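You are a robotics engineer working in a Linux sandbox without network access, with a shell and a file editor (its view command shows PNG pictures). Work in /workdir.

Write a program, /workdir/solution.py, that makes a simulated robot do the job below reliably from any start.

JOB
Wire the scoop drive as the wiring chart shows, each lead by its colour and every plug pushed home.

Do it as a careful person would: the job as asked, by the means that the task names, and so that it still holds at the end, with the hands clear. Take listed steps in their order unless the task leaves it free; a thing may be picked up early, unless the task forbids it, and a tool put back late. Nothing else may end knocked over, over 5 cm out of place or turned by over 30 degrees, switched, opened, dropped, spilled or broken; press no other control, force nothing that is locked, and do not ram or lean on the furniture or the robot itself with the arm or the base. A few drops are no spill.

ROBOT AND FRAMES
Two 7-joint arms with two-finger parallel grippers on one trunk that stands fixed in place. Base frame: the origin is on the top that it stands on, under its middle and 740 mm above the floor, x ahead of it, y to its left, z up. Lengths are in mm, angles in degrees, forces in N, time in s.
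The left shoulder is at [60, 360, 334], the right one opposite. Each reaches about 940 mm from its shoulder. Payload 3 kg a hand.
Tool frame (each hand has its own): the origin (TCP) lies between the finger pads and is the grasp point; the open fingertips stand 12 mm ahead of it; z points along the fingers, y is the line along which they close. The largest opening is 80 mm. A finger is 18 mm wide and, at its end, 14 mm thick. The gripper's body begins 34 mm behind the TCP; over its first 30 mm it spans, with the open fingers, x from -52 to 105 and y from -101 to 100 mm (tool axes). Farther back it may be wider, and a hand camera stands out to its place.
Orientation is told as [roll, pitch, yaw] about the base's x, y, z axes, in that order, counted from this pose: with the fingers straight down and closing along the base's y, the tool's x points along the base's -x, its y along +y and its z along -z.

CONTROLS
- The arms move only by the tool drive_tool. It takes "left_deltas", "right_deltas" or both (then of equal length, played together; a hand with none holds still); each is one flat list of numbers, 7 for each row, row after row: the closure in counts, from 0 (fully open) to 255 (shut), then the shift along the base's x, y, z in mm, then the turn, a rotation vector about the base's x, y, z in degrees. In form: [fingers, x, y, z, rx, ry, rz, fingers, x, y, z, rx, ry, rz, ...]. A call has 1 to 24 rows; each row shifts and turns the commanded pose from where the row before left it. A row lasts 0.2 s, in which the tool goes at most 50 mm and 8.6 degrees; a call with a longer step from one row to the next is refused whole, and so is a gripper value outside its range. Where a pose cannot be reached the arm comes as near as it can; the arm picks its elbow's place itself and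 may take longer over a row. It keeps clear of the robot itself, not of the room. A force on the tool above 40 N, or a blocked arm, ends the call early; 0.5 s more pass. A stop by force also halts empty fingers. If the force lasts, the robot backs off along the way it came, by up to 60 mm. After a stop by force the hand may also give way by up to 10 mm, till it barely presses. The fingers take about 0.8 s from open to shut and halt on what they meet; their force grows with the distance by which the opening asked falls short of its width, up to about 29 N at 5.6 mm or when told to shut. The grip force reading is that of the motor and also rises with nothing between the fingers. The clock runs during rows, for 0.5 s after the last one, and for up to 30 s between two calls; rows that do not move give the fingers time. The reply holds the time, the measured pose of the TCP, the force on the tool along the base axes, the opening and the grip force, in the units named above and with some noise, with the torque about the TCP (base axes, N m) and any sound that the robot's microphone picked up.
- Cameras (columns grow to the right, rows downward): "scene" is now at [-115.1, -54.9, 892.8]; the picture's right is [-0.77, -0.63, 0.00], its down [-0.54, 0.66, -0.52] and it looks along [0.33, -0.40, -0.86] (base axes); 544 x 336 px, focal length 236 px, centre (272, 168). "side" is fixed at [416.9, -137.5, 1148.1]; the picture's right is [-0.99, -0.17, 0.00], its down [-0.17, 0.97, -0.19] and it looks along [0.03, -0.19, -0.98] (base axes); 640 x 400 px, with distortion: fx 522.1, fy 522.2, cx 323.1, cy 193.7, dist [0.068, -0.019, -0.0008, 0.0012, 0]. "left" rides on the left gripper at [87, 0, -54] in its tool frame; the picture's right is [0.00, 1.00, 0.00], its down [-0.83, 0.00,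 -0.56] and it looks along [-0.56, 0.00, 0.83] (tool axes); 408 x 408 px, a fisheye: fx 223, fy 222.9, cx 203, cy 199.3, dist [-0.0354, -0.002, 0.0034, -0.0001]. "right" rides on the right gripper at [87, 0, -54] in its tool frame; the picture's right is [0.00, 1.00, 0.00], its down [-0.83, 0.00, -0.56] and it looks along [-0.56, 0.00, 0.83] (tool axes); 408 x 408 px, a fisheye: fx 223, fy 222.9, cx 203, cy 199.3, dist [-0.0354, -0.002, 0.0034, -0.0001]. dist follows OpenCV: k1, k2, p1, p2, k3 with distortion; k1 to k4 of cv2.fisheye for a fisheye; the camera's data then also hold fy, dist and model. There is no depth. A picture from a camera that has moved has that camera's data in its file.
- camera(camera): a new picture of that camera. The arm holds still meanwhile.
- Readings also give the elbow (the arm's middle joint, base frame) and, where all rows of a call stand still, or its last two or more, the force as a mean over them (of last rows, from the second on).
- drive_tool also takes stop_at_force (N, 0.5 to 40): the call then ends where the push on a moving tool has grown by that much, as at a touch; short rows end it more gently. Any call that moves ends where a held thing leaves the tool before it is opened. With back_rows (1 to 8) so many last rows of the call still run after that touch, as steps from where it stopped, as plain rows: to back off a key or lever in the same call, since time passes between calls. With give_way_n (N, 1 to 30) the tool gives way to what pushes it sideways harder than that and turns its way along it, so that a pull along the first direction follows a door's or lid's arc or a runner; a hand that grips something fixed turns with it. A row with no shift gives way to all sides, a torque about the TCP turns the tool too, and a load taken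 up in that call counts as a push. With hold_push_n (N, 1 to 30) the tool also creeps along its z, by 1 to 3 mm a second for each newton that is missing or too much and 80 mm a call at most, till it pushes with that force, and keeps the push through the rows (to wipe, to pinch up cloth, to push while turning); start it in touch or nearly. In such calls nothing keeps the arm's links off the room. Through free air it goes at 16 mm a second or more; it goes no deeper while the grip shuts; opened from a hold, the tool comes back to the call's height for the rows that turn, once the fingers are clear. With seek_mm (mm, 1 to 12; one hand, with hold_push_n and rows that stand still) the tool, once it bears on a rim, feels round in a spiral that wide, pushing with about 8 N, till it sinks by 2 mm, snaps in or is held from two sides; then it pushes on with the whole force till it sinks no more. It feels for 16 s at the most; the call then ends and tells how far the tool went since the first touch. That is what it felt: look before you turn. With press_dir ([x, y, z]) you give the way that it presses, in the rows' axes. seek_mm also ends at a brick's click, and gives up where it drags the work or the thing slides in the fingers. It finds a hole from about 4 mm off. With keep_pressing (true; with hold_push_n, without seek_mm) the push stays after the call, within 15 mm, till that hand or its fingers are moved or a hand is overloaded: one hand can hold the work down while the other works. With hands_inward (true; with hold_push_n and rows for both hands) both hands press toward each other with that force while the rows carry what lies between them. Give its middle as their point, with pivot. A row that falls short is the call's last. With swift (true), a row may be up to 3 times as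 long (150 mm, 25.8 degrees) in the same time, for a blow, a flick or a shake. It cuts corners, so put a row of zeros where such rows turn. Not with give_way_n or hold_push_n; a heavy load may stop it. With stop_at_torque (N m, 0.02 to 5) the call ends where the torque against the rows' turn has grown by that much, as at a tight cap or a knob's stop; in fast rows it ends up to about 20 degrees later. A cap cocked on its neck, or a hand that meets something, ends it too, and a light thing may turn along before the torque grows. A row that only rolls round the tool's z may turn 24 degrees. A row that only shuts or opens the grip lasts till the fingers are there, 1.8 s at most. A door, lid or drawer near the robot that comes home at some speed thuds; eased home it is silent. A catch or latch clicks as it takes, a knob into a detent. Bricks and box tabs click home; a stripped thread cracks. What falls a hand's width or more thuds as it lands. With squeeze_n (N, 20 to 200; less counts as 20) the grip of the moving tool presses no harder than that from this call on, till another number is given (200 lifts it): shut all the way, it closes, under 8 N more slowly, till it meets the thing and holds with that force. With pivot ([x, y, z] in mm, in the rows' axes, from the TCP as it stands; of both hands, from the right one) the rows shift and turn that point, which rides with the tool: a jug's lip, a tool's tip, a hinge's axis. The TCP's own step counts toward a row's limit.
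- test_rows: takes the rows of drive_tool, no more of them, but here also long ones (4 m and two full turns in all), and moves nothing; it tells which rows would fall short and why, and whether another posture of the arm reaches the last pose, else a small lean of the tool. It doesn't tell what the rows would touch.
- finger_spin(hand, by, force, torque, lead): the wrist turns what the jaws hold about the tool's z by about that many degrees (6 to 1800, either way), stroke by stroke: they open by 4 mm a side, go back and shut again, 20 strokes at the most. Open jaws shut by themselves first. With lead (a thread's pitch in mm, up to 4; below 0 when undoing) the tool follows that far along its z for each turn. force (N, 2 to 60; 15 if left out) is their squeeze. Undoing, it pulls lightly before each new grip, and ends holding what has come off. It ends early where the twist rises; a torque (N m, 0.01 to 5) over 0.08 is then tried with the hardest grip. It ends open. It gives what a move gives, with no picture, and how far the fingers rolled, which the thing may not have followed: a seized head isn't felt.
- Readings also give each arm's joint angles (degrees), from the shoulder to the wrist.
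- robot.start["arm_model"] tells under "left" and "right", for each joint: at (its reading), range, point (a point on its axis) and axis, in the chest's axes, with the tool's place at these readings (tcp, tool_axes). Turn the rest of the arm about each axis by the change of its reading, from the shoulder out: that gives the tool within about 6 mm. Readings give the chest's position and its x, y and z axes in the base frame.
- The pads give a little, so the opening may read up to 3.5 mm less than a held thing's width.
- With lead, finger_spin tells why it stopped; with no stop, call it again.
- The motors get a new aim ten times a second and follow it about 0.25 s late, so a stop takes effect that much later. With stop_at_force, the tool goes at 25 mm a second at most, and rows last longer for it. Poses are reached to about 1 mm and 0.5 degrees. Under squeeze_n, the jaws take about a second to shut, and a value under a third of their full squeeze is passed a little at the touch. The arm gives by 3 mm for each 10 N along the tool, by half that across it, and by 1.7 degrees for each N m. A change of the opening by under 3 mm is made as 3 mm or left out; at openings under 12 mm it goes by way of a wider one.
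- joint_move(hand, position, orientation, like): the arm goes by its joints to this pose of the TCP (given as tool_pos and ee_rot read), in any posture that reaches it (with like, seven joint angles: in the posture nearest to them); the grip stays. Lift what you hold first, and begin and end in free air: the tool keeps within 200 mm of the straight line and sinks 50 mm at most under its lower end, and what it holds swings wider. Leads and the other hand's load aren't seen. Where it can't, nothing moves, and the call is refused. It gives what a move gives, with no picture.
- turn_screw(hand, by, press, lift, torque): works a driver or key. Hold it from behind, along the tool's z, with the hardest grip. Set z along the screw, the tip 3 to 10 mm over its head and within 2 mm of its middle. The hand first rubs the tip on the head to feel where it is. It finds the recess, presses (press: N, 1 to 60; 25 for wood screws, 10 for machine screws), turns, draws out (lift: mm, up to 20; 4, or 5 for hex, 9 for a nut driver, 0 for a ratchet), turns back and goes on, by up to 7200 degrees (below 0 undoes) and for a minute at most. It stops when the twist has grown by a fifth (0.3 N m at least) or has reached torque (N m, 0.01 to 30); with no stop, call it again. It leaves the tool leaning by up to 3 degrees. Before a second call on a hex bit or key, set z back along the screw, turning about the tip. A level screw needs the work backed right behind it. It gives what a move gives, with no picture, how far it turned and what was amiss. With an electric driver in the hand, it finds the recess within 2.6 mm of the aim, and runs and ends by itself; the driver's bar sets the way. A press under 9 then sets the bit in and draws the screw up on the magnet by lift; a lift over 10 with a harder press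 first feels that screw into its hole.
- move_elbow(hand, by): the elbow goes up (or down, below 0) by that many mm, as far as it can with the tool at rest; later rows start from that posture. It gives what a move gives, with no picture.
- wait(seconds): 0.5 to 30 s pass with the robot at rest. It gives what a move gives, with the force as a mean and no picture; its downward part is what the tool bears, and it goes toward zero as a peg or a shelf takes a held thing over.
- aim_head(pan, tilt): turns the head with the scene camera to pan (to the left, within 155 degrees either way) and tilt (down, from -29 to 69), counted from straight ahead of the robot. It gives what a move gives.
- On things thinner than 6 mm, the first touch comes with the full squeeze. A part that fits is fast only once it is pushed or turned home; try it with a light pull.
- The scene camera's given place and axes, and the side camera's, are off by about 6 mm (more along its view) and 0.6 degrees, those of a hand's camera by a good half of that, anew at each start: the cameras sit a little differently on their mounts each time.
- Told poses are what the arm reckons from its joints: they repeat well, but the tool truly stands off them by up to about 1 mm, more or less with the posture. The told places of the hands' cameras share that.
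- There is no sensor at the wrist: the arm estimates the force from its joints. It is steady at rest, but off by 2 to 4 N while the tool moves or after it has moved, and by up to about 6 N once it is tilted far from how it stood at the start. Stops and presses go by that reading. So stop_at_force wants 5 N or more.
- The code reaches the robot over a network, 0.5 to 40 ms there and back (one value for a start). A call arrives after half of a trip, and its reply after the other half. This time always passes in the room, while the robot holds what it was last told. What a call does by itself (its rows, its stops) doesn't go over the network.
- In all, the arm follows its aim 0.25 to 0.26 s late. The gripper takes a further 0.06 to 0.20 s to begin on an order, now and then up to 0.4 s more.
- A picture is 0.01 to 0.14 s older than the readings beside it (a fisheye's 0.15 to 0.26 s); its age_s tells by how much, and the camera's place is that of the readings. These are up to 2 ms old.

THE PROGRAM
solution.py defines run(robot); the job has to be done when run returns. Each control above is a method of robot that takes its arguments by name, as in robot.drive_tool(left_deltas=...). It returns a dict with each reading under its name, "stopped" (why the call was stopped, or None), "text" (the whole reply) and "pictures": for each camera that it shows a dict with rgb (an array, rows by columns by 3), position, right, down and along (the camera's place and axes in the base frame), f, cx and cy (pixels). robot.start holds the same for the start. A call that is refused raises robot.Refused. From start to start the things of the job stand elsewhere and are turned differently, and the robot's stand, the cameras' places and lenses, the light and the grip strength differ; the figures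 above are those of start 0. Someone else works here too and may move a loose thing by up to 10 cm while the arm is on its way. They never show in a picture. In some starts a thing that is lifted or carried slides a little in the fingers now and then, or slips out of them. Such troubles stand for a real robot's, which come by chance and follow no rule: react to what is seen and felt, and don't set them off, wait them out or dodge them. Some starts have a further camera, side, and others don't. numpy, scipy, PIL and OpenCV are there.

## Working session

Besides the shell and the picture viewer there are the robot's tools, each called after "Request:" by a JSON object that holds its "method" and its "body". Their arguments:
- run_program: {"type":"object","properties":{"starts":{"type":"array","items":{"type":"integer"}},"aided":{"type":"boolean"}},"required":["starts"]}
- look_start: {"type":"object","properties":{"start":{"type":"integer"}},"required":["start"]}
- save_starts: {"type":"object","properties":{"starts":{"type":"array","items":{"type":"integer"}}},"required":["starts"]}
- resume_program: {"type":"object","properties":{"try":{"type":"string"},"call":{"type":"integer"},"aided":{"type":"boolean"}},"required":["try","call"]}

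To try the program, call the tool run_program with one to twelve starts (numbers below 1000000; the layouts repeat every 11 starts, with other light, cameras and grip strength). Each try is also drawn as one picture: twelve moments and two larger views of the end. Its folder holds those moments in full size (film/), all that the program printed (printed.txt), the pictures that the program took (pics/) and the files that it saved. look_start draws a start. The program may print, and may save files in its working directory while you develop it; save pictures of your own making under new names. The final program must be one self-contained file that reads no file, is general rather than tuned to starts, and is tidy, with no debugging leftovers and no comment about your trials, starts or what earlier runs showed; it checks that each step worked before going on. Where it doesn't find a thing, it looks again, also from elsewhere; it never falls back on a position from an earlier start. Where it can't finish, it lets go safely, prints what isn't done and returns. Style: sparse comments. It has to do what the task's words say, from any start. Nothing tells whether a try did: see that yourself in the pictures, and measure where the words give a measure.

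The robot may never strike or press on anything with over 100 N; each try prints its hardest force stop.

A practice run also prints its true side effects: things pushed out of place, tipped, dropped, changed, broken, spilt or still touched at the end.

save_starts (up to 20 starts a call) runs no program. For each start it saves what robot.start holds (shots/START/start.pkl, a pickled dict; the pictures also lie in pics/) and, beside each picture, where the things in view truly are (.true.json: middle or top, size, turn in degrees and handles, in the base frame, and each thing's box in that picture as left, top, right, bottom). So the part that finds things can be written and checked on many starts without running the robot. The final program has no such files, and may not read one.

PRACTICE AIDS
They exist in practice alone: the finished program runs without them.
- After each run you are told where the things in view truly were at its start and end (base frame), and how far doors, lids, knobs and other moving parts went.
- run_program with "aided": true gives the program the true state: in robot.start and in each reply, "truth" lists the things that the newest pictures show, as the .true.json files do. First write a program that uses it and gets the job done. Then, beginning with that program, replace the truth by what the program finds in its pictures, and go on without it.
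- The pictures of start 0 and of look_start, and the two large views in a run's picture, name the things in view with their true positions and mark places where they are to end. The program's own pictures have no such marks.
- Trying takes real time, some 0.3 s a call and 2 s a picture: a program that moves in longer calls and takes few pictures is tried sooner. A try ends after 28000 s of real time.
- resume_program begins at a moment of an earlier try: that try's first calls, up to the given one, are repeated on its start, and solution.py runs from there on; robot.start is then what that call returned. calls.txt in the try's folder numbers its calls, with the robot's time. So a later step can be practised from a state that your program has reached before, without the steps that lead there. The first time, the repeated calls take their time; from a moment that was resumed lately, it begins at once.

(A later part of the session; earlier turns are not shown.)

```bash
cd /workdir; cat src/c_plug.py
```

```text
# ---------------------------------------------------------------- plugs

# Width and height of a plug's body and the length of its nose.
PLUG_SIZES = {"red": (13, 13, 10), "orange": (13, 13, 10), "green": (17, 11, 9),
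              "blue": (16, 14, 13), "black": (19, 12, 12)}
BODY_HALF = 13.0
# Weights of red, green and blue in the contrast of a plug with what is round it.
CONTRASTS = {"red": (0.5, -0.6, -0.5), "orange": (0.7, -0.2, -0.9), "green": (-0.9, 0.7, -0.3),
             "blue": (-0.8, -0.2, 0.6), "black": (-0.5, -0.5, -0.4)}
ON_TABLE = np.array([[1, 0, 0, 0, 0, 0], [0, 1, 0, 0, 0, 0], [0, 0, 0, 0, 0, 2.5]])
IN_SOCKET = np.array([[1, 0, 0, 0, 0, 0], [0, 0.3, 0, 0, 0, 0]])


@dataclass
class Plug:
    colour: str
    pose: Pose
    score: float = 0.0

    @property
    def pos(self):
        return self.pose.pos

    @property
    def yaw(self):
        return bearing(self.pose.axes[:, 0])


def lying(colour, pos, yaw):
    return Pose(np.array([pos[0], pos[1], PLUG_SIZES[colour][1] / 2]), frame(yaw))


def outline(view, colour, pose):
    """Points of the plug that lie on its outline in the view, and the outward normals there."""
    half = np.array([BODY_HALF, *np.array(PLUG_SIZES[colour][:2]) / 2])
    corners = np.vstack([box((-1, 1), (-1, 1), (-1, 1)) * (half - 0.9 * (1 - axis)) for axis in np.eye(3)])
    uv = view.project(pose.place(corners))
    order = cv2.convexHull(uv.astype(np.float32), returnPoints=False)[:, 0]
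    points, normals = [], []
    for a, b in zip(order, np.roll(order, -1)):
        edge = uv[b] - uv[a]
        length = np.linalg.norm(edge)
        count = int(length * np.linalg.norm(pose.pos - view.place) / view.focal[0] / 1.5)
        for share in (np.arange(count) + 0.5) / max(count, 1):
            points.append(corners[a] + share * (corners[b] - corners[a]))
            normals.append([edge[1] / length, -edge[0] / length])
    across = np.cross([1.0, 0.0, 0.0], pose.inverse().place(view.place))
    across /= np.linalg.norm(across)
    for back, radius in zip(np.linspace(15.0, 27.0, 9), np.linspace(3.8, 2.4, 9)):
        for side in (across, -across):
            point = side * radius - [back, 0.0, 0.0]
            on, out = view.project(pose.place([point, point + side]))
            if cv2.pointPolygonTest(uv[order].astype(np.float32), tuple(on), True) < -1.0:
                points.append(point)
                normals.append((out - on) / np.linalg.norm(out - on))
    return np.array(points), np.array(normals)


def fit_plug(views, colour, pose, freedoms=ON_TABLE, steps=(1.5, 0.6, 0.25)):
    """Move the plug, within the given twists, till its outline shows the most contrast."""
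    pictures = []
    for view in views:
        rgb, free = blur(view.rgb, 0.6), view.free(1)
        others = tints(rgb / np.median(rgb[free > 0], 0))
        own = 1 - sum(others[name] for name in HUES if name != colour).clip(0, 1)
        pictures.append((view, rgb + 6.0, free, own))
    for step in steps:
        twists = step * np.array(list(product(range(-4, 5), repeat=len(freedoms))), float) @ freedoms
        turns = Rotation.from_rotvec(twists[:, 3:], degrees=True).as_matrix()
        total, count = 0.0, 0.0
        for view, rgb, free, own in pictures:
            points, normals = outline(view, colour, pose)
            uv = view.project(pose.place(points @ turns.transpose(0, 2, 1) + twists[:, None, :3]))
            reach = normals * max(1.0, step * view.focal[0] / np.linalg.norm(pose.pos - view.place))
            inside, outside = sample(rgb, uv - reach), sample(rgb, uv + reach)
            contrast = (2 * (inside - outside) / (inside + outside)) @ np.array(CONTRASTS[colour])
            seen = sample(free, uv[None, len(uv) // 2], cv2.BORDER_CONSTANT)
            total = total + (np.tanh(contrast / 0.45) * sample(own, uv - 2 * reach) * seen).sum(1)
            count += seen.sum()
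        best = np.argmax(total)
        pose = pose @ Pose(twists[best, :3], turns[best])
    return Plug(colour, pose, total[best] / max(count, 25.0))


def ground_ratio(rgb, weight, reach):
    """Each pixel over the colour of the plain ground near it; reach is in pixels."""
    small_rgb, small_weight = (cv2.resize(a, None, fx=0.25, fy=0.25, interpolation=cv2.INTER_AREA)
                               for a in (rgb + 1, weight))
    ground = np.median(small_rgb[small_weight >= 0.5 * small_weight.max()], 0)
    for least in (0.45, 0.7, 0.85):
        ratio = small_rgb / ground
        plain = small_weight * ramp(ratio.mean(2), least - 0.1, least) * (np.ptp(ratio, axis=2) < 0.2) + 1e-5
        ground = blur(plain[..., None] * small_rgb, reach / 4) / blur(plain, reach / 4)[..., None]
    return rgb / cv2.resize(ground, rgb.shape[1::-1])


class Plan:
    """Map of the leads' colours on the table in front of the modules."""
    PITCH, WEST, HEIGHT = 1.5, -70.0, 5.0

    def __init__(self, views, row):
        self.views, self.row = views, row
        xs, gaps = np.arange(self.WEST, 1050.0, self.PITCH), np.arange(0.0, row.depth, self.PITCH)
        self.points = row.point(xs[None], gaps[:, None], self.HEIGHT)
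        layers, weights = [], []
        for view in views:
            uv = view.project(self.points)
            ranges = np.linalg.norm(self.points - view.place, axis=2)
            free = sample(view.free(), uv, cv2.BORDER_CONSTANT) * (gaps > 3)[:, None]
            free *= ranges < min(4.0 * view.place[2], 560.0)
            found = tints(ground_ratio(sample(view.rgb, uv), free, 22))
            layers.append(np.array([found[name] for name in COLOURS]))
            weights.append(free * (560.0 / ranges) ** 8)
        total = np.sum(weights, 0)
        self.seen = (total > 0.5).astype(np.float32)
        mixed = sum(layer * weight for layer, weight in zip(layers, weights)) / (total + 1e-3)
        self.tint = dict(zip(COLOURS, mixed.astype(np.float32)))
        bodies = {name: ramp(blur(tint, 3.0 / self.PITCH), 0.6, 0.8) for name, tint in self.tint.items()}
        self.obstacles = {name: sum(bodies.values()) - bodies[name] for name in COLOURS}
        self.litter = {name: blur(sum(self.tint.values()) - self.tint[name] + 2.0 * self.obstacles[name], 11.0 / self.PITCH)
                       for name in COLOURS}

    def read(self, layer, points):
        """Values of a layer at points of the table."""
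        along = (points - self.row.point(self.WEST)) @ heading(self.row.yaw - 90)
        uv = np.stack([along, self.row.gap(points)], -1) / self.PITCH
        return ndimage.map_coordinates(layer, uv.reshape(-1, 2).T[::-1], order=1).reshape(along.shape)

    def best_outline(self, colour, centre):
        """The pose near the centre at which a body, bare on three sides, trails a cable."""
        half = PLUG_SIZES[colour][0] / 2
        parts = ((box(np.linspace(-10, 10, 5), np.linspace(2 - half, half - 2, 4), [0]), 1.0),
                 (box(np.linspace(-12, 12, 5), (-half - 5, half + 5), [0]), -0.7),
                 (box((20, 25), (-4, 0, 4), [0]), -0.5),
                 (box((-18, -22, -26, -30), [0], [0]), 0.4),
                 (box((-22, -27), (-9, 9), [0]), -0.3))
        yaws = np.arange(0.0, 360.0, 10.0)
        spots = centre + box(*[np.arange(-8.0, 8.1, 2.0)] * 2, [0])
        axes = np.array([frame(yaw).T for yaw in yaws])
        score = sum(weight * self.read(self.tint[colour], spots[:, None, None] + points @ axes).mean(2)
                    for points, weight in parts)
        i, j = np.unravel_index(np.argmax(score), score.shape)
        return Plug(colour, lying(colour, spots[i], yaws[j]), score[i, j])

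    def plugs(self, colour, most=2):
        """The loose plugs of one colour, the surest first."""
        tint = self.tint[colour]
        blob = blur(tint, 4.0 / self.PITCH) - blur(tint, 14.0 / self.PITCH)
        peaks = np.argwhere((blob == ndimage.maximum_filter(blob, 13)) & (blob > 0.3))
        peaks = sorted(map(tuple, peaks), key=lambda peak: -blob[peak])[:8]
        found = []
        for rough in sorted((self.best_outline(colour, self.points[p]) for p in peaks), key=lambda p: -p.score):
            views = [v for v in self.views if v.shows(rough.pos)]
            if rough.score < 0.8 or not views or any(np.linalg.norm(rough.pos - p.pos) < 14 for p in found):
                continue
            view = min(views, key=lambda v: np.linalg.norm(v.place - rough.pos))
            plug = max((fit_plug([view], colour, lying(colour, rough.pos, rough.yaw + flip), steps=(1.3, 0.4))
                        for flip in (0, 180)), key=lambda p: p.score)
            if plug.score > 0.5:
                found.append(Plug(colour, plug.pose, plug.score + rough.score))
        return sorted(found, key=lambda p: -p.score)[:most]
```

```bash
cd /workdir; cat src/d_arm.py
```

```text
# ---------------------------------------------------------------- arms

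SHOULDERS = {"left": np.array([60.0, 360.0, 0.0]), "right": np.array([60.0, -360.0, 0.0])}
# The wrist turns this far either way from a yaw that leads the arm's own bearing.
YAW_LEAD, YAW_RANGE = {"left": -45.0, "right": 45.0}, 164.0


def sounds(reply):
    return re.findall(r"\w+", " ".join(re.findall(r"heard:(.*)", reply.get("text", ""))))


class Arm:
    def __init__(self, robot, name):
        self.robot, self.name = robot, name
        self.mount = np.zeros(6)
        self.closure = 0.0
        self.heard = set()
        self.read(robot.start)

    def read(self, reply):
        self.pose = Pose(np.array(reply[f"{self.name}_tool_pos"], float),
                         turn("xyz", reply[f"{self.name}_ee_rot"]) @ TOOL_DOWN)
        self.opening = reply[f"{self.name}_opening"]
        self.joints = np.array(reply[f"{self.name}_joint angles"], float)
        self.reply = reply
        self.heard.update(sounds(reply))
        return reply

    def yaw(self, pose):
        return wrap(bearing(pose.axes[:, 1]) - 90.0, bearing(pose.pos - SHOULDERS[self.name]) + YAW_LEAD[self.name])

    def rows(self, poses, step, swing):
        """Rows through the poses; the hand turns by way of the middle of its range."""
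        rows, last = [], self.pose
        for goal in poses:
            start, yaws = last, (self.yaw(last), self.yaw(goal))
            first, final = (turn("z", -yaw) @ pose.axes for yaw, pose in zip(yaws, (start, goal)))
            tilt = Rotation.from_matrix(final @ first.T).as_rotvec(degrees=True)
            angle = abs(yaws[1] - yaws[0]) + np.linalg.norm(tilt)
            count = int(np.ceil(max(np.linalg.norm(goal.pos - start.pos) / step, angle / swing, 1)))
            for share in np.arange(1, count + 1) / count:
                axes = Rotation.from_rotvec(share * tilt, degrees=True).as_matrix() @ first
                now = Pose(start.pos + share * (goal.pos - start.pos),
                           turn("z", yaws[0] + share * (yaws[1] - yaws[0])) @ axes)
                spin = Rotation.from_matrix(now.axes @ last.axes.T).as_rotvec(degrees=True)
                rows.append([self.closure, *(now.pos - last.pos), *spin])
                last = now
        return rows

    def deltas(self, rows):
        return {f"{self.name}_deltas": [float(v) for row in rows for v in row]}

    def drive(self, rows, **options):
        reply = self.read(self.robot.drive_tool(**self.deltas(rows), **options))
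        LOG(self.name, len(rows), options, self.pose.pos, reply[f"{self.name}_ee_rot"], self.opening,
            reply[f"{self.name}_force"], self.joints.round(), reply["stopped"], notes(reply))
        return reply

    def still(self, count):
        return [[self.closure, 0, 0, 0, 0, 0, 0]] * count

    def move(self, *poses, step=45.0, rest=0, opening=None, **options):
        """Go through the poses; tells whether the hand has arrived at the last one."""
        if opening is not None:
            self.closure = 255.0 * (1 - opening / 80.0)
        rows = self.rows(poses, step, 8.4) + self.still(rest)
        for first in range(0, len(rows), 24):
            if self.drive(rows[first:first + 24], **options)["stopped"]:
                return False
        return not poses or self.is_at(poses[-1], 4.0)

    def is_at(self, pose, tolerance):
        angle = np.degrees(Rotation.from_matrix(pose.axes @ self.pose.axes.T).magnitude())
        return np.linalg.norm(pose.pos - self.pose.pos) < tolerance and angle < tolerance

    def reaches(self, *poses):
        try:
            text = self.robot.test_rows(**self.deltas(self.rows(poses, 300.0, 45.0)))["text"]
        except self.robot.Refused:
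            return False
        LOG("test", poses[-1].pos, text[:200])
        return "every row is in reach" in text

    def jump(self, pose):
        """Go by the joints, into the plain posture with the elbow straight above the arm's line."""
        azimuth = bearing(pose.pos - SHOULDERS[self.name])
        side = np.sign(YAW_LEAD[self.name])
        like = [side * azimuth, 0.0, 0.0, 115.0, 0.0, 65.0, side * (azimuth - self.yaw(pose))]
        angles = Rotation.from_matrix(pose.axes @ TOOL_DOWN).as_euler("xyz", degrees=True)
        try:
            self.read(self.robot.joint_move(hand=self.name, position=pose.pos.tolist(),
                                            orientation=angles.tolist(), like=[float(q) for q in like]))
        except self.robot.Refused as why:
            LOG("REFUSED", why)
            return False
        LOG("jump", self.name, self.pose.pos, self.joints.round(), self.reply["stopped"], notes(self.reply))
        return self.is_at(pose, 6.0)

    def straighten(self):
        if abs(self.joints[2]) > 20.0 or abs(self.joints[4]) > 45.0:
            self.jump(self.pose)

    def look(self):
        reply = self.robot.camera(camera=self.name)
        view = View(reply["pictures"][self.name], self.pose.pos, self.pose.axes, self.opening, self.mount)
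        SAVE(self, view, reply)
        return view
```

```bash
cd /workdir; cat src/e_plan.py
```

```text
# ---------------------------------------------------------------- choosing moves

# From the middle of one plug to that of the other, and the slack that bows a lead before it pushes.
LEADS = {"red": (314.0, 15.0), "orange": (314.0, 15.0), "black": (366.0, 60.0),
         "green": (373.0, 60.0), "blue": (457.0, 100.0)}
# A lead that is plugged in at one end swings about a point before the socket, less what its bend takes.
BEND_GAP, BEND_LENGTH, LIFT_LENGTH = 120.0, 87.0, 15.0
# Outline of the gripper's body: ahead of the fingers (away from the camera) and to their left.
HAND_OUTLINE = np.vstack([box((-28, 28), (-101, 101), [0]), box((-105, 52), (-45, 45), [0])])
WRIST_LENGTH, WRIST_NEAREST, WRIST_FARTHEST = 210.0, 285.0, 785.0
OVER_CABLES, OVER_TABLE = 4.5, 2.0
WEST_END, EAST_END = 300.0, 880.0


@dataclass(frozen=True)
class Grip:
    """A plug held by its sides, the wrist leaning to its tail, the camera over tail or nose."""
    hand: str
    lean: float
    reverse: bool = False

    def tool(self, colour, clearance=OVER_CABLES):
        """The tool's pose in the plug's frame, the fingertips that far above its underside."""
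        sin, cos = np.sin(np.radians(self.lean)), np.cos(np.radians(self.lean))
        height = clearance + 12.0 * cos + 9.0 * abs(sin) - PLUG_SIZES[colour][1] / 2
        return Pose(np.array([-1.0 - 12.0 * sin, 0.0, height]),
                    frame(0.0, self.lean) @ turn("z", 180.0 * self.reverse) @ TOOL_DOWN)


RIGHT, RIGHT_REVERSE, LEFT = Grip("right", 12.0), Grip("right", -16.0, True), Grip("left", 8.0, True)
GRIP_COSTS = {RIGHT: 0.0, RIGHT_REVERSE: 2.0, LEFT: 25.0}


@dataclass(eq=False)
class Socket:
    colour: str
    pos: np.ndarray
    bend: np.ndarray
    twin: "Socket" = None
    filled: bool = False

    @property
    def grip(self):
        """The right arm's own base keeps it from the nearest sockets."""
        return LEFT if span(self.bend - SHOULDERS["right"]) < 240.0 else RIGHT

    @property
    def is_far(self):
        return span((self.pos + 2.0 * self.bend) / 3.0 - SHOULDERS["right"]) > WRIST_FARTHEST + 20.0

    @property
    def overshoot(self):
        """How far out of the right arm's ground the other plug would lie if this end went in first."""
        x = self.pos[0] + np.sign(self.twin.pos[0] - self.pos[0]) * (LEADS[self.colour][0] - BEND_LENGTH)
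        return max(WEST_END - x, x - EAST_END, 0.0)

    @property
    def is_due(self):
        return self.twin.filled or self.overshoot <= self.twin.overshoot

    def unwound(self, yaw):
        """The plug's bearing, counted so that turning it to 90 leaves no loop in the lead."""
        return wrap(yaw, -20.0 if self.pos[0] > self.twin.pos[0] else 200.0)


def trail(plug, path):
    """Where a plug ends up while its lead's other end goes along a path of (place, length used up).

    Also gives how far the lead was pushed or left slack, which makes the outcome unsure."""
    length, bow = LEADS[plug.colour]
    pos, yaw, pushed = plug.pos, plug.yaw, 0.0
    first_slack = max(length - path[0][1] - span(pos - path[0][0]), 0.0)
    for (start, used), (end, used_then) in zip(path, path[1:]):
        for share in np.linspace(0.1, 1.0, 10):
            away = pos - (start + share * (end - start))
            slack = length - used - share * (used_then - used) - span(away)
            pull, push = (-slack).clip(0), (slack - max(bow, first_slack)).clip(0)
            pos = pos + (push - pull)[..., None] * heading(bearing(away))
            yaw = yaw + wrap(bearing(away) - yaw) * (1 - np.exp(-pull / 40.0))
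            pushed = pushed + push
    return pos, yaw, pushed + 0.5 * (slack - push - 30.0).clip(0)


def rake_stroke(row, plug, goal):
    """From and to which gap the fingers go to push the plug to the gap that is its goal."""
    gap = row.gap(plug.pos)
    way = np.sign(goal - gap)
    extent = abs(plug.pose.axes[:, :2].T @ row.inward) @ [20.0, PLUG_SIZES[plug.colour][0] / 2]
    return max(gap - way * (extent + 18.0), 17.0), goal - way * (extent + 6.0)


@dataclass
class Move:
    value: float
    kind: str
    plug: Plug
    socket: Socket
    spot: np.ndarray
    yaw: float = 0.0
    grip: Grip = RIGHT
    other: Plug = None


class Planner:
    """Weighs what can be done with a lead by how easily its plugs can be taken afterwards."""

    def __init__(self, plan, sockets):
        self.plan, self.row, self.sockets = plan, plan.row, sockets
        xs, gaps = np.meshgrid(np.arange(WEST_END, EAST_END, 12.0), np.arange(120.0, self.row.depth - 55.0, 12.0))
        self.spots = self.row.point(xs.ravel(), gaps.ravel())

    def margins(self, grip, pos, yaw):
        """How clear the hand is of the modules there, and how far within its reach (mm)."""
        ahead, left, sin = heading(yaw), heading(yaw + 90.0), np.sin(np.radians(grip.lean))
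        corners = np.array([pos + ((-x if grip.reverse else x) - 34.0 * sin) * ahead + y * left
                            for x, y, _ in HAND_OUTLINE])
        stretch = span(pos - WRIST_LENGTH * sin * ahead - SHOULDERS[grip.hand])
        twist = abs(yaw - self.middle_yaw(grip, pos))
        reach = np.min([stretch - WRIST_NEAREST, WRIST_FARTHEST - stretch, 2.0 * (YAW_RANGE - 6.0 - twist),
                        span(corners - SHOULDERS["right"]).min(0) - 120.0], 0)
        return self.row.gap(corners).min(0) - 5.0, reach

    def fits(self, grip, pos, yaw):
        return np.min(self.margins(grip, pos, yaw), 0) > 0

    def middle_yaw(self, grip, pos):
        """The plug's bearing at which the wrist is in the middle of its range."""
        return bearing(pos - SHOULDERS[grip.hand]) + YAW_LEAD[grip.hand] + 180.0 * grip.reverse

    def litter(self, colour, pos):
        return 100.0 * self.plan.read(self.plan.litter[colour], pos)

    def safety(self, pos):
        """Falls below zero towards the table's edge."""
        room = self.row.depth - self.row.gap(pos)
        return 0.2 * (room - 100.0).clip(None, 0) + (room - 40.0).clip(None, 0)

    def blocks(self, colour, footprint):
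        """Whether another lead's plug lies where the fingers would come down."""
        return self.plan.read(self.plan.obstacles[colour], footprint).max() > 0.8

    def prospect(self, socket, pos, yaw):
        """How well a plug for this socket would lie there, 30 at best; the right hand can pass it on."""
        ease = -np.inf
        for grip in {socket.grip, RIGHT}:
            clear, reach = self.margins(grip, pos, socket.unwound(yaw))
            ease = np.maximum(ease, np.minimum(clear.clip(-15.0, 30.0), reach) - 30.0 * (grip is not socket.grip))
        return ease + self.safety(pos) - self.litter(socket.colour, pos)

    def tethered_yaw(self, socket, pos):
        """The bearing that a plug takes there while its lead's other end is in this socket."""
        outward = self.row.yaw - 180.0
        return outward + 1.5 * wrap(bearing(pos - socket.pos + 30.0 * self.row.inward) - outward)

    def tethered_spots(self, socket):
        """The worth of each spot, and the bearing there, for a plug whose lead is in the twin socket."""
        yaws = self.tethered_yaw(socket.twin, self.spots)
        strain = span(self.spots - socket.twin.bend) - LEADS[socket.colour][0] + BEND_LENGTH
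        value = self.prospect(socket, self.spots, yaws) - (-strain - 25.0).clip(0)
        return np.where(strain < 8.0, value, -np.inf), yaws

    def loose(self, colour):
        """The lead's plugs that lie in view, each with the socket on its own side."""
        free = [s for s in self.sockets if s.colour == colour and not s.filled]
        plugs = sorted(self.plan.plugs(colour, len(free)), key=lambda p: p.pos[0])
        if len(plugs) == 1 and len(free) == 2 and abs(plugs[0].yaw) < 90.0:
            free = free[1:]
        return list(zip(plugs, free))

    def insertion(self, plug, socket, other):
        """Plug this end in, by way of the spot that tows the other end to the best place."""
        yaw = socket.unwound(plug.yaw)
        if not socket.is_due or not self.fits(socket.grip, plug.pos, yaw):
            return None
        crossed = max(self.litter(plug.colour, plug.pos) - 3.0, 0.0)
        if socket.twin.filled:
            return Move(30.0 - crossed, "insert", plug, socket, plug.pos, yaw, socket.grip)
        spots = np.vstack([plug.pos, self.spots])
        yaws = np.clip(socket.unwound(bearing(spots - other.pos)), min(yaw, 90.0), max(yaw, 90.0))
        stops = [socket.twin, socket] if socket.is_far else [socket]
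        pos, _, unsure = trail(other, [(plug.pos, LIFT_LENGTH), (spots, LIFT_LENGTH),
                                       *((stop.bend, BEND_LENGTH) for stop in stops)])
        turned = self.tethered_yaw(socket, pos)
        value = self.prospect(socket.twin, pos, turned) - 0.4 * unsure - crossed
        value -= 0.02 * (span(spots - plug.pos) + span(spots - stops[0].bend) - span(plug.pos - stops[0].bend))
        value[1:][self.margins(socket.grip, spots, yaws)[1][1:] < 0] = -np.inf
        best = np.argmax(value)
        return Move(value[best], "insert", plug, socket, spots[best], yaws[best], socket.grip,
                    Plug(plug.colour, lying(plug.colour, pos[best], turned[best])))

    def relocation(self, plug, socket, other, grip):
        """Lay this plug where it, or the one that it tows, is easier to take."""
        spots, yaw = self.spots, wrap(plug.yaw, self.middle_yaw(grip, plug.pos))
        if not self.fits(grip, plug.pos, yaw):
            return None
        if socket.twin.filled:
            value, yaws = self.tethered_spots(socket)
        else:
            pos, turned, unsure = trail(other, [(plug.pos, 0.0), (spots, 0.0)])
            yaws = bearing(spots - pos)
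            towed = self.prospect(socket.twin, pos, turned) + self.safety(spots) - self.litter(plug.colour, spots)
            laid = self.prospect(socket, spots, yaws) + self.safety(pos) - 10.0
            value = np.maximum(towed if socket.twin.is_due else -np.inf, laid if socket.is_due else -np.inf)
            value = value - 0.5 * unsure
        yaws = wrap(yaws, yaw)
        value[~self.fits(grip, spots, yaws) | (span(spots - plug.pos) < 25.0)] = -np.inf
        value -= 0.02 * span(spots - plug.pos)
        best = np.argmax(value)
        return Move(value[best] - 20.0 - GRIP_COSTS[grip], "relocate", plug, socket, spots[best], yaws[best], grip)

    def resting_place(self, socket, other=None):
        """Spot and bearing for a plug that would not go in, such that its lead stays on the table."""
        colour = socket.colour
        if socket.twin.filled:
            value, yaws = self.tethered_spots(socket)
        else:
            if other is None:
                yaw = bearing(socket.twin.pos - socket.pos)
                other = Plug(colour, lying(colour, socket.bend + (LEADS[colour][0] - BEND_LENGTH) * heading(yaw), yaw))
            pos, _, unsure = trail(other, [(socket.bend, BEND_LENGTH), (self.spots, 0.0)])
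            yaws = bearing(self.spots - pos)
            value = self.prospect(socket, self.spots, yaws) + 2.0 * self.safety(pos) - 0.2 * unsure
        yaws = socket.unwound(yaws)
        best = np.argmax(np.where(self.fits(socket.grip, self.spots, yaws), value, -np.inf))
        return self.spots[best], yaws[best]

    def picks(self, plug, socket, other):
        """The best of each kind of move that begins by taking this plug."""
        moves = [self.insertion(plug, socket, other)]
        moves += [self.relocation(plug, socket, other, grip) for grip in GRIP_COSTS]
        moves = [move for move in moves if move and move.value > -np.inf]
        beside = PLUG_SIZES[plug.colour][0] / 2 + np.arange(3.0, 19.0, 3.0)
        blocked = self.blocks(plug.colour, plug.pose.place(box(np.arange(-10.0, 9.0, 3.0), [*beside, *-beside], [0])))
        for move in moves:
            move.value -= 0.5 * self.litter(plug.colour, plug.pos) + 100.0 * blocked
        return moves

    def would_unplug(self, x, gap, goal):
        """Whether fingers that go outward there would catch a lead that is plugged in."""
        lane = self.row.point(x + np.arange(-18.0, 19.0, 6.0)[:, None], np.arange(gap - 35.0, goal - 10.0, 2.0))
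        return goal > gap and any(self.plan.read(self.plan.tint[s.colour], lane).max(1).mean() > 0.3
                                  for s in self.sockets if s.filled and s.twin.filled)

    def rakings(self, plug, socket, other):
        """Push the plug square to the row, out of the modules' shade or the other leads' way."""
        gap, x = self.row.gap(plug.pos), plug.pos[0]
        beside = min((abs(s.pos[0] - x) for s in self.sockets if s.filled), default=np.inf)
        if not 270.0 < x < 930.0 or not 22.0 < gap < self.row.depth or (gap < 70.0 and beside < 45.0):
            return []
        moves = []
        for goal in np.arange(130.0, self.row.depth - 70.0, 15.0):
            if abs(goal - gap) < 20.0:
                continue
            spot, start = self.row.point(x, goal), rake_stroke(self.row, plug, goal)[0]
            then = self.picks(Plug(plug.colour, lying(plug.colour, spot, plug.yaw)), socket, other)
            landing = self.row.point(x + np.arange(-18.0, 19.0, 3.0)[:, None], start + np.arange(-9.0, 10.0, 3.0))
            swept = self.litter(plug.colour, self.row.point(x, np.linspace(gap, goal, 20))).max()
            cost = 15.0 + 0.15 * abs(goal - gap) + 0.6 * swept
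            cost += 100.0 * (self.blocks(plug.colour, landing) or self.would_unplug(x, gap, goal))
            if then:
                moves.append(Move(max(move.value for move in then) - cost, "rake", plug, socket, spot))
        return sorted(moves, key=lambda move: -move.value)[:1]

    def moves(self, colour):
        ends = self.loose(colour)
        moves = []
        for plug, socket in ends:
            unseen = lying(colour, plug.pose.place([-LEADS[colour][0], 0.0, 0.0]), plug.yaw + 180.0)
            other = next((p for p, _ in ends if p is not plug), Plug(colour, unseen))
            moves += self.picks(plug, socket, other) + self.rakings(plug, socket, other)
        return moves
```

```bash
cd /workdir; sed -n 1,330p src/f_job.py
```

```text
# ---------------------------------------------------------------- the job

SURVEY, TRAVEL, CARRY = 240.0, 110.0, 75.0
LEFT_HOME, LEFT_GATE = tool([450, 150, 480], 0), tool([300, -60, 420], -60)
RIGHT_WAY_OUT = tool([450, -450, 330], 0), tool([210, -730, 380], -68), tool([-170, -688, 400], -125)
# The round neck behind the body can be held with the hand rolled, which lengthens the reach.
NECK_AXES = frame(0.0, 10.0, -18.0) @ TOOL_DOWN
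NECK_GRIP = Pose(np.array([-24.0, 0.0, 0.0]) - 6.0 * NECK_AXES[:, 2], NECK_AXES)
# A plug that rests in a socket's mouth sags, and a push tips the hand, by these angles.
SAG, WRIST_GIVE = 4.5, {"left": 2.5, "right": 1.5}
MOST_MOVES, POOR_VALUE = 32, -80.0


class Setback(Exception):
    """A step did not work; the leads are looked at again."""


class Job:
    def __init__(self, robot):
        self.left, self.right = Arm(robot, "left"), Arm(robot, "right")
        self.arm = self.right
        self.row, self.planner, self.sockets = None, None, []
        self.in_hand, self.way_back = None, None
        self.detours, self.setbacks = Counter(), []

    # ---- arms

    def go(self, *poses, **options):
        if not self.arm.move(*poses, **options):
            raise Setback(self.arm.reply["stopped"] or "the arm fell short")

    def rise(self, z=TRAVEL):
        if self.arm.pose.pos[2] < z - 2.0:
            self.arm.move(self.arm.pose.at_height(z))

    def lower(self, pose, tolerance):
        """Go down gently. The force reading jumps when the elbow swings, so a stop is tried again."""
        for _ in range(3):
            height = self.arm.pose.pos[2]
            self.arm.move(pose, stop_at_force=12)
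            if self.arm.is_at(pose, tolerance):
                return
            if height - self.arm.pose.pos[2] < 2.0:
                break
        raise Setback("something is in the fingers' way")

    def view_from(self, pose, **options):
        self.rise()
        self.arm.move(pose, rest=2, **options)
        return self.arm.look()

    def calibrate_camera(self, pose):
        self.rise()
        self.arm.move(pose)
        views = []
        for opening in (80.0, 23.0):
            self.arm.move(rest=6, opening=opening)
            views.append(self.arm.look())
        return calibrate(views)

    def use(self, hand):
        """Only one arm works at a time; the other waits out of its way."""
        if hand == self.arm.name:
            return
        if hand == "left":
            self.rise(SURVEY)
            self.right.move(RIGHT_WAY_OUT[0])
            for pose in RIGHT_WAY_OUT[1:]:
                self.right.jump(pose) or self.right.move(pose)
            self.arm = self.left
            self.left.move(LEFT_GATE, tool(self.row.point(300, 110, SURVEY), -90, -10))
            if not self.left.mount.any():
                self.calibrate_camera(tool(self.row.point(330, 120, 70), -90, -10))
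        else:
            self.rise()
            self.left.move(tool(self.row.point(300, 60, 350), -60), LEFT_GATE, LEFT_HOME)
            self.left.straighten()
            self.arm = self.right
            for pose in RIGHT_WAY_OUT[1::-1]:
                self.right.jump(pose) or self.right.move(pose)

    # ---- looking

    def study(self):
        """Find the row of modules and its sockets, and read the chart."""
        self.left.move(self.left.pose.at_height(440), LEFT_HOME)
        for shift in (0.0, 30.0, -25.0):
            high = [self.view_from(tool([x + shift, -330, SURVEY], 90, -10, roll), opening=80.0)
                    for x, roll in ((780, 5), (550, 0), (380, 20))]
            row = find_row(high)
            low = [self.view_from(tool(row.point(x + shift, 70, 100), 90, 25, roll))
                   for x, roll in ((380, 20), (460, 0), (620, 0), (780, 0))]
            chart = read_chart(self.view_from(tool(row.point(500 + shift, 120, 270 - shift), 90, 38)), row)
            self.right.mount[:] = 0.0
            places = find_sockets(high + low, row, self.calibrate_camera(tool(row.point(600 + shift, 170, 70), 90, -10)))
            LOG("STUDY", row, chart, places if places is None else places[:, [0, 2]].T, self.right.mount)
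            if chart and places is not None:
                break
        else:
            return False
        row.depth = table_depth(high, row)
        self.row = row
        for colour, terminals in sorted(chart.items(), key=lambda item: item[1]):
            west, east = (Socket(colour, places[k], places[k] - BEND_GAP * row.inward) for k in terminals)
            west.twin, east.twin = east, west
            self.sockets += [west, east]
        return True

    def survey(self, effort):
        """Map the table; with more effort from lower down, then with the left hand too."""
        views = []
        if effort >= 2:
            self.use("left")
            views += [self.view_from(tool(self.row.point(x, 100, 220), -90, -10), opening=0.0) for x in (330, 230)]
        self.use("right")
        stations = ((740, SURVEY, 5), (430, SURVEY, 10)) if effort == 0 else \
            ((820, 170, -12), (680, 170, 0), (540, 170, 0), (400, 170, 20))
        for x, z, roll in stations:
            views.append(self.view_from(tool(self.row.point(x, 170, z), 90, -10, roll), opening=0.0))
            if z == SURVEY:
                self.arm.straighten()
        self.planner = Planner(Plan(views, self.row), self.sockets)

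    def popped(self):
        return "pop" in self.left.heard | self.right.heard

    def inspect(self):
        """Look at every socket; gives those whose plug is in but may not be home, and how far it stands out."""
        row, popped = self.row, self.popped()
        self.left.heard.clear()
        self.right.heard.clear()
        self.use("right")
        views = [self.view_from(tool(row.point(x, 60, TRAVEL), 90, 5, roll), opening=80.0)
                 for x, roll in ((380, 20), (460, 0), (620, 0), (780, 0))]
        shorts, suspects = {}, []
        for socket in self.sockets:
            near = sorted(views, key=lambda v: (not v.shows(socket.pos), span(v.place - socket.pos)))[:2]
            home = Pose(socket.pos - BODY_HALF * row.inward, frame(row.yaw))
            plug = fit_plug(near, socket.colour, home, IN_SOCKET, (1.5, 1.0, 0.4))
            empty = any(sight_socket(view, row, *socket.pos[::2]) is not None for view in near)
            LOG("  seen", socket.colour, "%.1f %.2f" % (row.gap(plug.pos) - BODY_HALF, plug.score), empty)
            if plug.score > (0.2 if socket.filled else 0.3):
                shorts[socket] = row.gap(plug.pos) - BODY_HALF
            elif socket.filled and (empty or popped):
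                socket.filled = False
                suspects.append(socket.twin)
        usual = np.median([0.0, *shorts.values()])
        suspects += [s for s, short in shorts.items() if not s.filled or short - usual > 4.5]
        if popped and shorts and not suspects:
            suspects = sorted(shorts, key=shorts.get)[-2:]
        LOG("INSPECT", popped, [(s.colour[:3], int(s.filled), round(shorts.get(s, -99) - usual)) for s in self.sockets])
        return {s: max(shorts[s] - usual, 0.0) for s in suspects if s in shorts}

    # ---- handling

    def pick(self, plug, grip):
        self.use(grip.hand)
        arm, colour = self.arm, plug.colour
        width = PLUG_SIZES[colour][0]
        bare = grip is not LEFT and self.planner.litter(colour, plug.pos) < 1.5
        hold = grip.tool(colour, OVER_TABLE if bare else OVER_CABLES)
        self.rise()
        self.go((plug.pose @ hold).at_height(TRAVEL), opening=width + 18.0, rest=2)
        view = arm.look()
        seen = fit_plug([view], colour, plug.pose, steps=(1.5, 1.5, 0.6, 0.25))
        LOG("CLOSE", seen.pos - plug.pos, "%.0f %.2f lit %.1f" % (wrap(seen.yaw - plug.yaw), seen.score, self.planner.litter(colour, plug.pos)), TRUTH(view, seen))
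        if seen.score < 0.35:
            raise Setback("the plug is not where it was")
        grasp = seen.pose @ hold
        self.go(grasp.shifted(22.0 * UP), opening=width + 8.0)
        self.lower(grasp, 3.0)
        self.close_on(width - 1.0, 1.5)
        self.in_hand, self.way_back = hold.inverse(), (colour, seen.pos, seen.yaw)

    def close_on(self, width, tolerance):
        self.arm.move(rest=5, opening=0.0)
        if abs(self.arm.opening - width) > tolerance:
            self.in_hand = None
            raise Setback("the fingers did not close on the plug")

    def holding(self, pose):
        """The tool's pose that brings the held plug to this one."""
        return pose @ self.in_hand.inverse()

    def carry(self, *poses, step=25.0, **options):
        opening = self.arm.opening
        arrived = self.arm.move(*poses, step=step, **options)
        if self.arm.opening < max(opening - 3.0, 2.0):
            self.in_hand = None
            raise Setback("the plug slipped out")
        if not arrived:
            raise Setback(self.arm.reply["stopped"] or "the arm fell short")

    def release(self):
        self.arm.move(rest=3, opening=min(self.arm.opening + 9.0, 80.0))
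        self.in_hand = None

    def lay_down(self, colour, spot, yaw):
        rest = self.holding(lying(colour, spot, yaw))
        self.carry(self.arm.pose.at_height(max(CARRY, self.arm.pose.pos[2])), rest.at_height(CARRY),
                   rest.shifted(16.0 * UP))
        self.arm.move(rest.shifted(1.5 * UP), stop_at_force=10)
        self.release()
        self.rise()

    def relocate(self, move):
        self.pick(move.plug, move.grip)
        self.lay_down(move.plug.colour, move.spot, move.yaw)

    def rake(self, move):
        """Push the plug over the table with the fingertips."""
        self.use("right")
        row, x = self.row, move.plug.pos[0]
        start, end = rake_stroke(row, move.plug, row.gap(move.spot))
        roll = np.interp(x, (330.0, 420.0, 820.0, 900.0), (14.0, 0.0, 0.0, -18.0))
        opening = 10.0 if abs(roll) < 5.0 else 0.0
        tips = box((-9, 9), (-14 - opening / 2, 14 + opening / 2), [12])

        def fingers_at(gap):
            pose = tool(row.point(x, gap), 90, np.interp(gap, (58.0, 100.0), (26.0, 10.0)), roll)
            return pose.at_height(2.0 - pose.place(tips)[:, 2].min())

        self.rise()
        self.go(fingers_at(start).at_height(TRAVEL), fingers_at(start).shifted(25.0 * UP), opening=opening)
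        self.lower(fingers_at(start), 6.0)
        self.go(*(fingers_at(g) for g in np.linspace(start, end, 2 + int(abs(end - start) / 15.0))[1:]))
        self.arm.move(fingers_at(end + 6.0 * np.sign(start - end)).shifted(20.0 * UP))

    # ---- plugging in

    def seat(self, socket, short=0.0, roll=0.0, pitch=0.0):
        """The tool's pose with the held plug that far short of home."""
        axes = frame(self.row.yaw, pitch, roll)
        return self.holding(Pose(socket.pos - (BODY_HALF + short) * axes[:, 0], axes))

    def short_of_home(self):
        return self.row.gap((self.arm.pose @ self.in_hand).pos) - BODY_HALF

    def way_along(self, socket, choices):
        """The path along the faces and then down for the first (short, roll, pitch) in reach, and its angles."""
        aside = np.clip(450.0 - socket.pos[0], -130.0, 130.0) * heading(self.row.yaw - 90)
        for short, *angles in choices:
            near = self.seat(socket, short, *angles)
            path = near.shifted(aside).at_height(TRAVEL), near.at_height(TRAVEL), near.shifted(20.0 * UP), near
            if self.arm.reaches(*path):
                return path, angles
        raise Setback("the socket is out of reach")

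    def approach(self, socket):
        """Bring the nose before the socket; gives the plug's roll and pitch there."""
        nose, angles = PLUG_SIZES[socket.colour][2], (0.0, WRIST_GIVE[socket.grip.hand])
        path = self.seat(socket, 80.0).at_height(CARRY), self.seat(socket, nose + 16.0, *angles)
        if socket.grip is LEFT and not self.arm.reaches(*path):
            path, angles = self.way_along(socket, [(nose + 14, *angles), (nose + 7, *angles), (nose + 6, 12, 1),
                                                   (nose + 5, 20, 0), (nose + 4, 20, 0), (nose + 4, 26, 0)])
        self.carry(*path[:-1])
        self.carry(path[-1], step=12.0, rest=1)
        LOG("ANGLES" if angles[0] else "angles", angles)
        return angles

    def push(self, force, **options):
        """Push the held plug straight at the socket; tells whether it snapped in."""
        reply = self.arm.drive(self.arm.still(10), hold_push_n=force, press_dir=self.row.inward.tolist(), **options)
        LOG("PUSH", force, options.get("seek_mm"), "%.1f" % self.short_of_home(), notes(reply)[:110])
        return "snap" in sounds(reply)

    def back_out(self, socket, room=4.0):
        way = self.short_of_home() - PLUG_SIZES[socket.colour][2] - room
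        clear = self.arm.pose.shifted(way * self.row.inward)
        self.arm.move(clear, step=6.0)
        self.carry(clear, step=6.0)

    def regrip(self, socket, roll):
        """Let go of a plug that sticks askew in the socket's mouth, take it again as it sags, and level it."""
        short = self.short_of_home() + 1.0
        self.arm.move(rest=4, opening=self.arm.opening + 5.0)
        self.in_hand = socket.grip.tool(socket.colour, OVER_CABLES if socket.grip is LEFT else OVER_TABLE).inverse()
        self.arm.move(self.seat(socket, short, roll, SAG))
        self.close_on(PLUG_SIZES[socket.colour][0], 3.0)
        self.arm.move(self.seat(socket, short + 0.5, roll), rest=2)

    def feel_in(self, socket, roll, pitch):
        nose = PLUG_SIZES[socket.colour][2]
        for search in (4, 8):
            self.carry(self.seat(socket, nose + 3.0, roll, pitch), step=12.0)
            if self.push(26.0, seek_mm=search):
                return
            if self.arm.reply["stopped"] and self.short_of_home() < nose - 3.5:
                self.regrip(socket, roll)
                if self.push(30.0):
                    return
            self.back_out(socket)
        raise Setback("the plug did not click home")

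    def peck_in(self, socket, aim):
        """Try straight thrusts round the aim: a plug that is held by its neck turns if it is dragged."""
        nose = PLUG_SIZES[socket.colour][2]
        for across, up in ((0, 0), (1.5, 0), (-1.5, 0), (0, 1.8), (0, -1.8), (2, 1.8), (-2, 1.8), (2, -1.8), (-2, -1.8)):
            offset = aim - socket.pos + across * heading(self.row.yaw - 90) + up * UP
            self.carry(self.seat(socket, nose + 4.0).shifted(offset), step=8.0, rest=1)
            self.arm.move(self.seat(socket, nose - 6.0).shifted(offset), step=2.0, stop_at_force=7)
            LOG("PECK", self.arm.pose.pos - self.seat(socket).pos)
            if self.short_of_home() < nose - 1.0 and self.push(24.0):
                return
            self.back_out(socket)
        raise Setback("the plug did not click home")

    def take_by_neck(self, socket):
        """For a socket at the end of the reach: rest the plug in its twin, grip anew and bring it over."""
        arm, row, rest, nose = self.arm, self.row, socket.twin, PLUG_SIZES[socket.colour][2]
        if rest.filled:
            raise Setback("the socket is out of reach")
        self.approach(rest)
        self.carry(self.seat(rest, nose + 3.0), step=12.0)
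        self.push(8.0, seek_mm=4)
        resting = Pose((arm.pose @ self.in_hand).pos, frame(row.yaw))
        if self.short_of_home() > nose - 5.0:
            raise Setback("the plug did not go in")
        arm.move(rest=4, opening=arm.opening + 13.0)
        self.in_hand = None
        self.go(arm.pose.shifted(-21.0 * row.inward), resting @ NECK_GRIP, step=10.0)
        self.close_on(6.5, 2.5)
        self.in_hand = NECK_GRIP.inverse()
        self.back_out(rest, room=26.0)
        aim = socket.pos + resting.pos + row.gap(resting.pos) * row.inward - rest.pos
        first = sight_socket(arm.look(), row, *rest.pos[::2], bare=0.0)
        self.carry(self.seat(rest, 70.0).at_height(CARRY), self.seat(socket, 70.0).at_height(CARRY),
                   self.seat(socket, nose + 26.0), rest=2)
```

```bash
cd /workdir; sed -n 331,800p src/f_job.py
```

```text
        second = sight_socket(arm.look(), row, *socket.pos[::2], bare=0.0)
        if first is not None and second is not None:
            aim += (second - socket.pos) - (first - rest.pos)
        LOG("NECK", resting.pos, first, second, aim)
        return aim

    def leave_seated(self, socket):
        socket.filled = True
        self.release()
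        self.arm.move(self.arm.pose.shifted(30.0 * UP - 10.0 * self.row.inward))

    def insert(self, move):
        socket, colour = move.socket, move.socket.colour
        self.pick(move.plug, move.grip)
        self.carry(self.arm.pose.at_height(CARRY), self.holding(lying(colour, move.spot, move.yaw)).at_height(CARRY))
        self.way_back = (colour, *self.planner.resting_place(socket, move.other))
        if socket.grip is RIGHT and not self.arm.reaches(self.seat(socket, 80.0).at_height(CARRY), self.seat(socket, -3.0)):
            self.peck_in(socket, self.take_by_neck(socket))
        else:
            self.feel_in(socket, *self.approach(socket))
        self.leave_seated(socket)

    def reseat(self, socket, short):
        """Take hold of a plug that stands in its socket and push it home, drawing it first if need be."""
        colour, width = socket.colour, PLUG_SIZES[socket.colour][0]
        hold = NECK_GRIP if socket.is_far else socket.grip.tool(colour)
        self.use(socket.grip.hand)
        self.rise()
        self.in_hand = hold.inverse()
        try:
            path, angles = self.way_along(socket, [(short, roll, 0) for roll in (0, 12, 20, 26)])
        finally:
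            self.in_hand = None
        self.go(*path[:-1], opening=width + 9.0)
        self.lower(path[-1], 3.0)
        self.close_on(*((6.5, 2.5) if socket.is_far else (width, 4.0)))
        self.in_hand = hold.inverse()
        self.way_back = (colour, *self.planner.resting_place(socket))
        if not self.push(28.0) and not (socket.filled and socket.is_far):
            socket.filled = False
            self.back_out(socket)
            self.peck_in(socket, socket.pos) if socket.is_far else self.feel_in(socket, *angles)
        self.leave_seated(socket)

    # ---- the whole

    def let_go(self):
        """After a setback: lay down what is still held and get clear."""
        try:
            if self.in_hand is not None:
                if self.row.gap(self.arm.pose.pos) < 35.0 and self.arm.pose.pos[2] < CARRY - 5.0:
                    self.arm.move(self.arm.pose.shifted(-15.0 * self.row.inward), step=6.0)
                self.rise()
                self.lay_down(*self.way_back)
        except Setback as why:
            LOG("SETBACK in let_go", why)
        if self.arm.pose.pos[2] < TRAVEL - 2.0 or self.in_hand is not None:
            self.release()
        self.rise()

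    def choose(self):
        """Finish a lead that is begun; else free the leads by the modules; else take the next."""
        options = []
        for order, colour in enumerate(dict.fromkeys(s.colour for s in self.sockets if not s.filled)):
            moves = []
            for move in self.planner.moves(colour):
                tries = sum(c == colour and (k == "rake") == (move.kind == "rake") and span(pos - move.plug.pos) < 15.0
                            for c, k, pos in self.setbacks)
                move.value -= 40.0 * tries
                if tries < 3:
                    moves.append(move)
            LOG("  ", colour, [(m.kind[:3], m.plug.pos[0].round().item(), round(m.value)) for m in moves])
            if moves:
                best = max(moves, key=lambda move: move.value + 10.0 * self.detours[colour] * (move.kind == "insert"))
                rank = (self.detours[colour] // 6 + (best.value < POOR_VALUE), not best.socket.twin.filled,
                        any(move.kind != "rake" for move in moves), order)
                options.append((rank, best))
        return min(options)[1] if options else None

    def attempt(self, action, *arguments):
        try:
            action(*arguments)
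        except Setback as why:
            LOG("SETBACK", why, self.arm.pose.pos, self.arm.opening, self.arm.joints.round())
            self.let_go()
            return False
        return True

    def wire(self):
        effort = 0
        for _ in range(MOST_MOVES):
            if effort or self.popped() or all(s.filled for s in self.sockets):
                for socket, short in self.inspect().items():
                    LOG("RESEAT", socket.colour, socket.pos[0].round(), short)
                    self.attempt(self.reseat, socket, short)
                    self.arm.heard.clear()
                if all(s.filled for s in self.sockets):
                    return
            self.survey(effort)
            move = self.choose()
            if move is None:
                effort += 1
                if effort > 2:
                    return
                continue
            effort, colour = 0, move.plug.colour
            LOG("MOVE", move.kind, colour, "(%.0f,%.0f,%.0f)" % (move.plug.pos[0], self.row.gap(move.plug.pos), move.plug.yaw), move.grip.hand + "R" * move.grip.reverse, "s%.0f via (%.0f,%.0f,%.0f) v%.0f" % (move.socket.pos[0], move.spot[0], self.row.gap(move.spot), move.yaw, move.value), move.other and "-> (%.0f,%.0f,%.0f)" % (move.other.pos[0], self.row.gap(move.other.pos), move.other.yaw))
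            done = self.attempt(getattr(self, move.kind), move)
            self.detours[colour] = 0 if done and move.kind == "insert" else self.detours[colour] + 1
            if not done:
                self.setbacks.append((colour, move.kind, move.plug.pos))


def run(robot):
    job = Job(robot)
    if not job.study():
        print("Not done: the sockets or the wiring chart could not be made out.")
        return
    job.wire()
    job.use("right")
    job.rise(SURVEY)
    missing = [s.colour for s in job.sockets if not s.filled]
    LOG("END", missing, notes(job.arm.reply))
    if missing:
        print("Not done: plugs still out:", ", ".join(missing))
```

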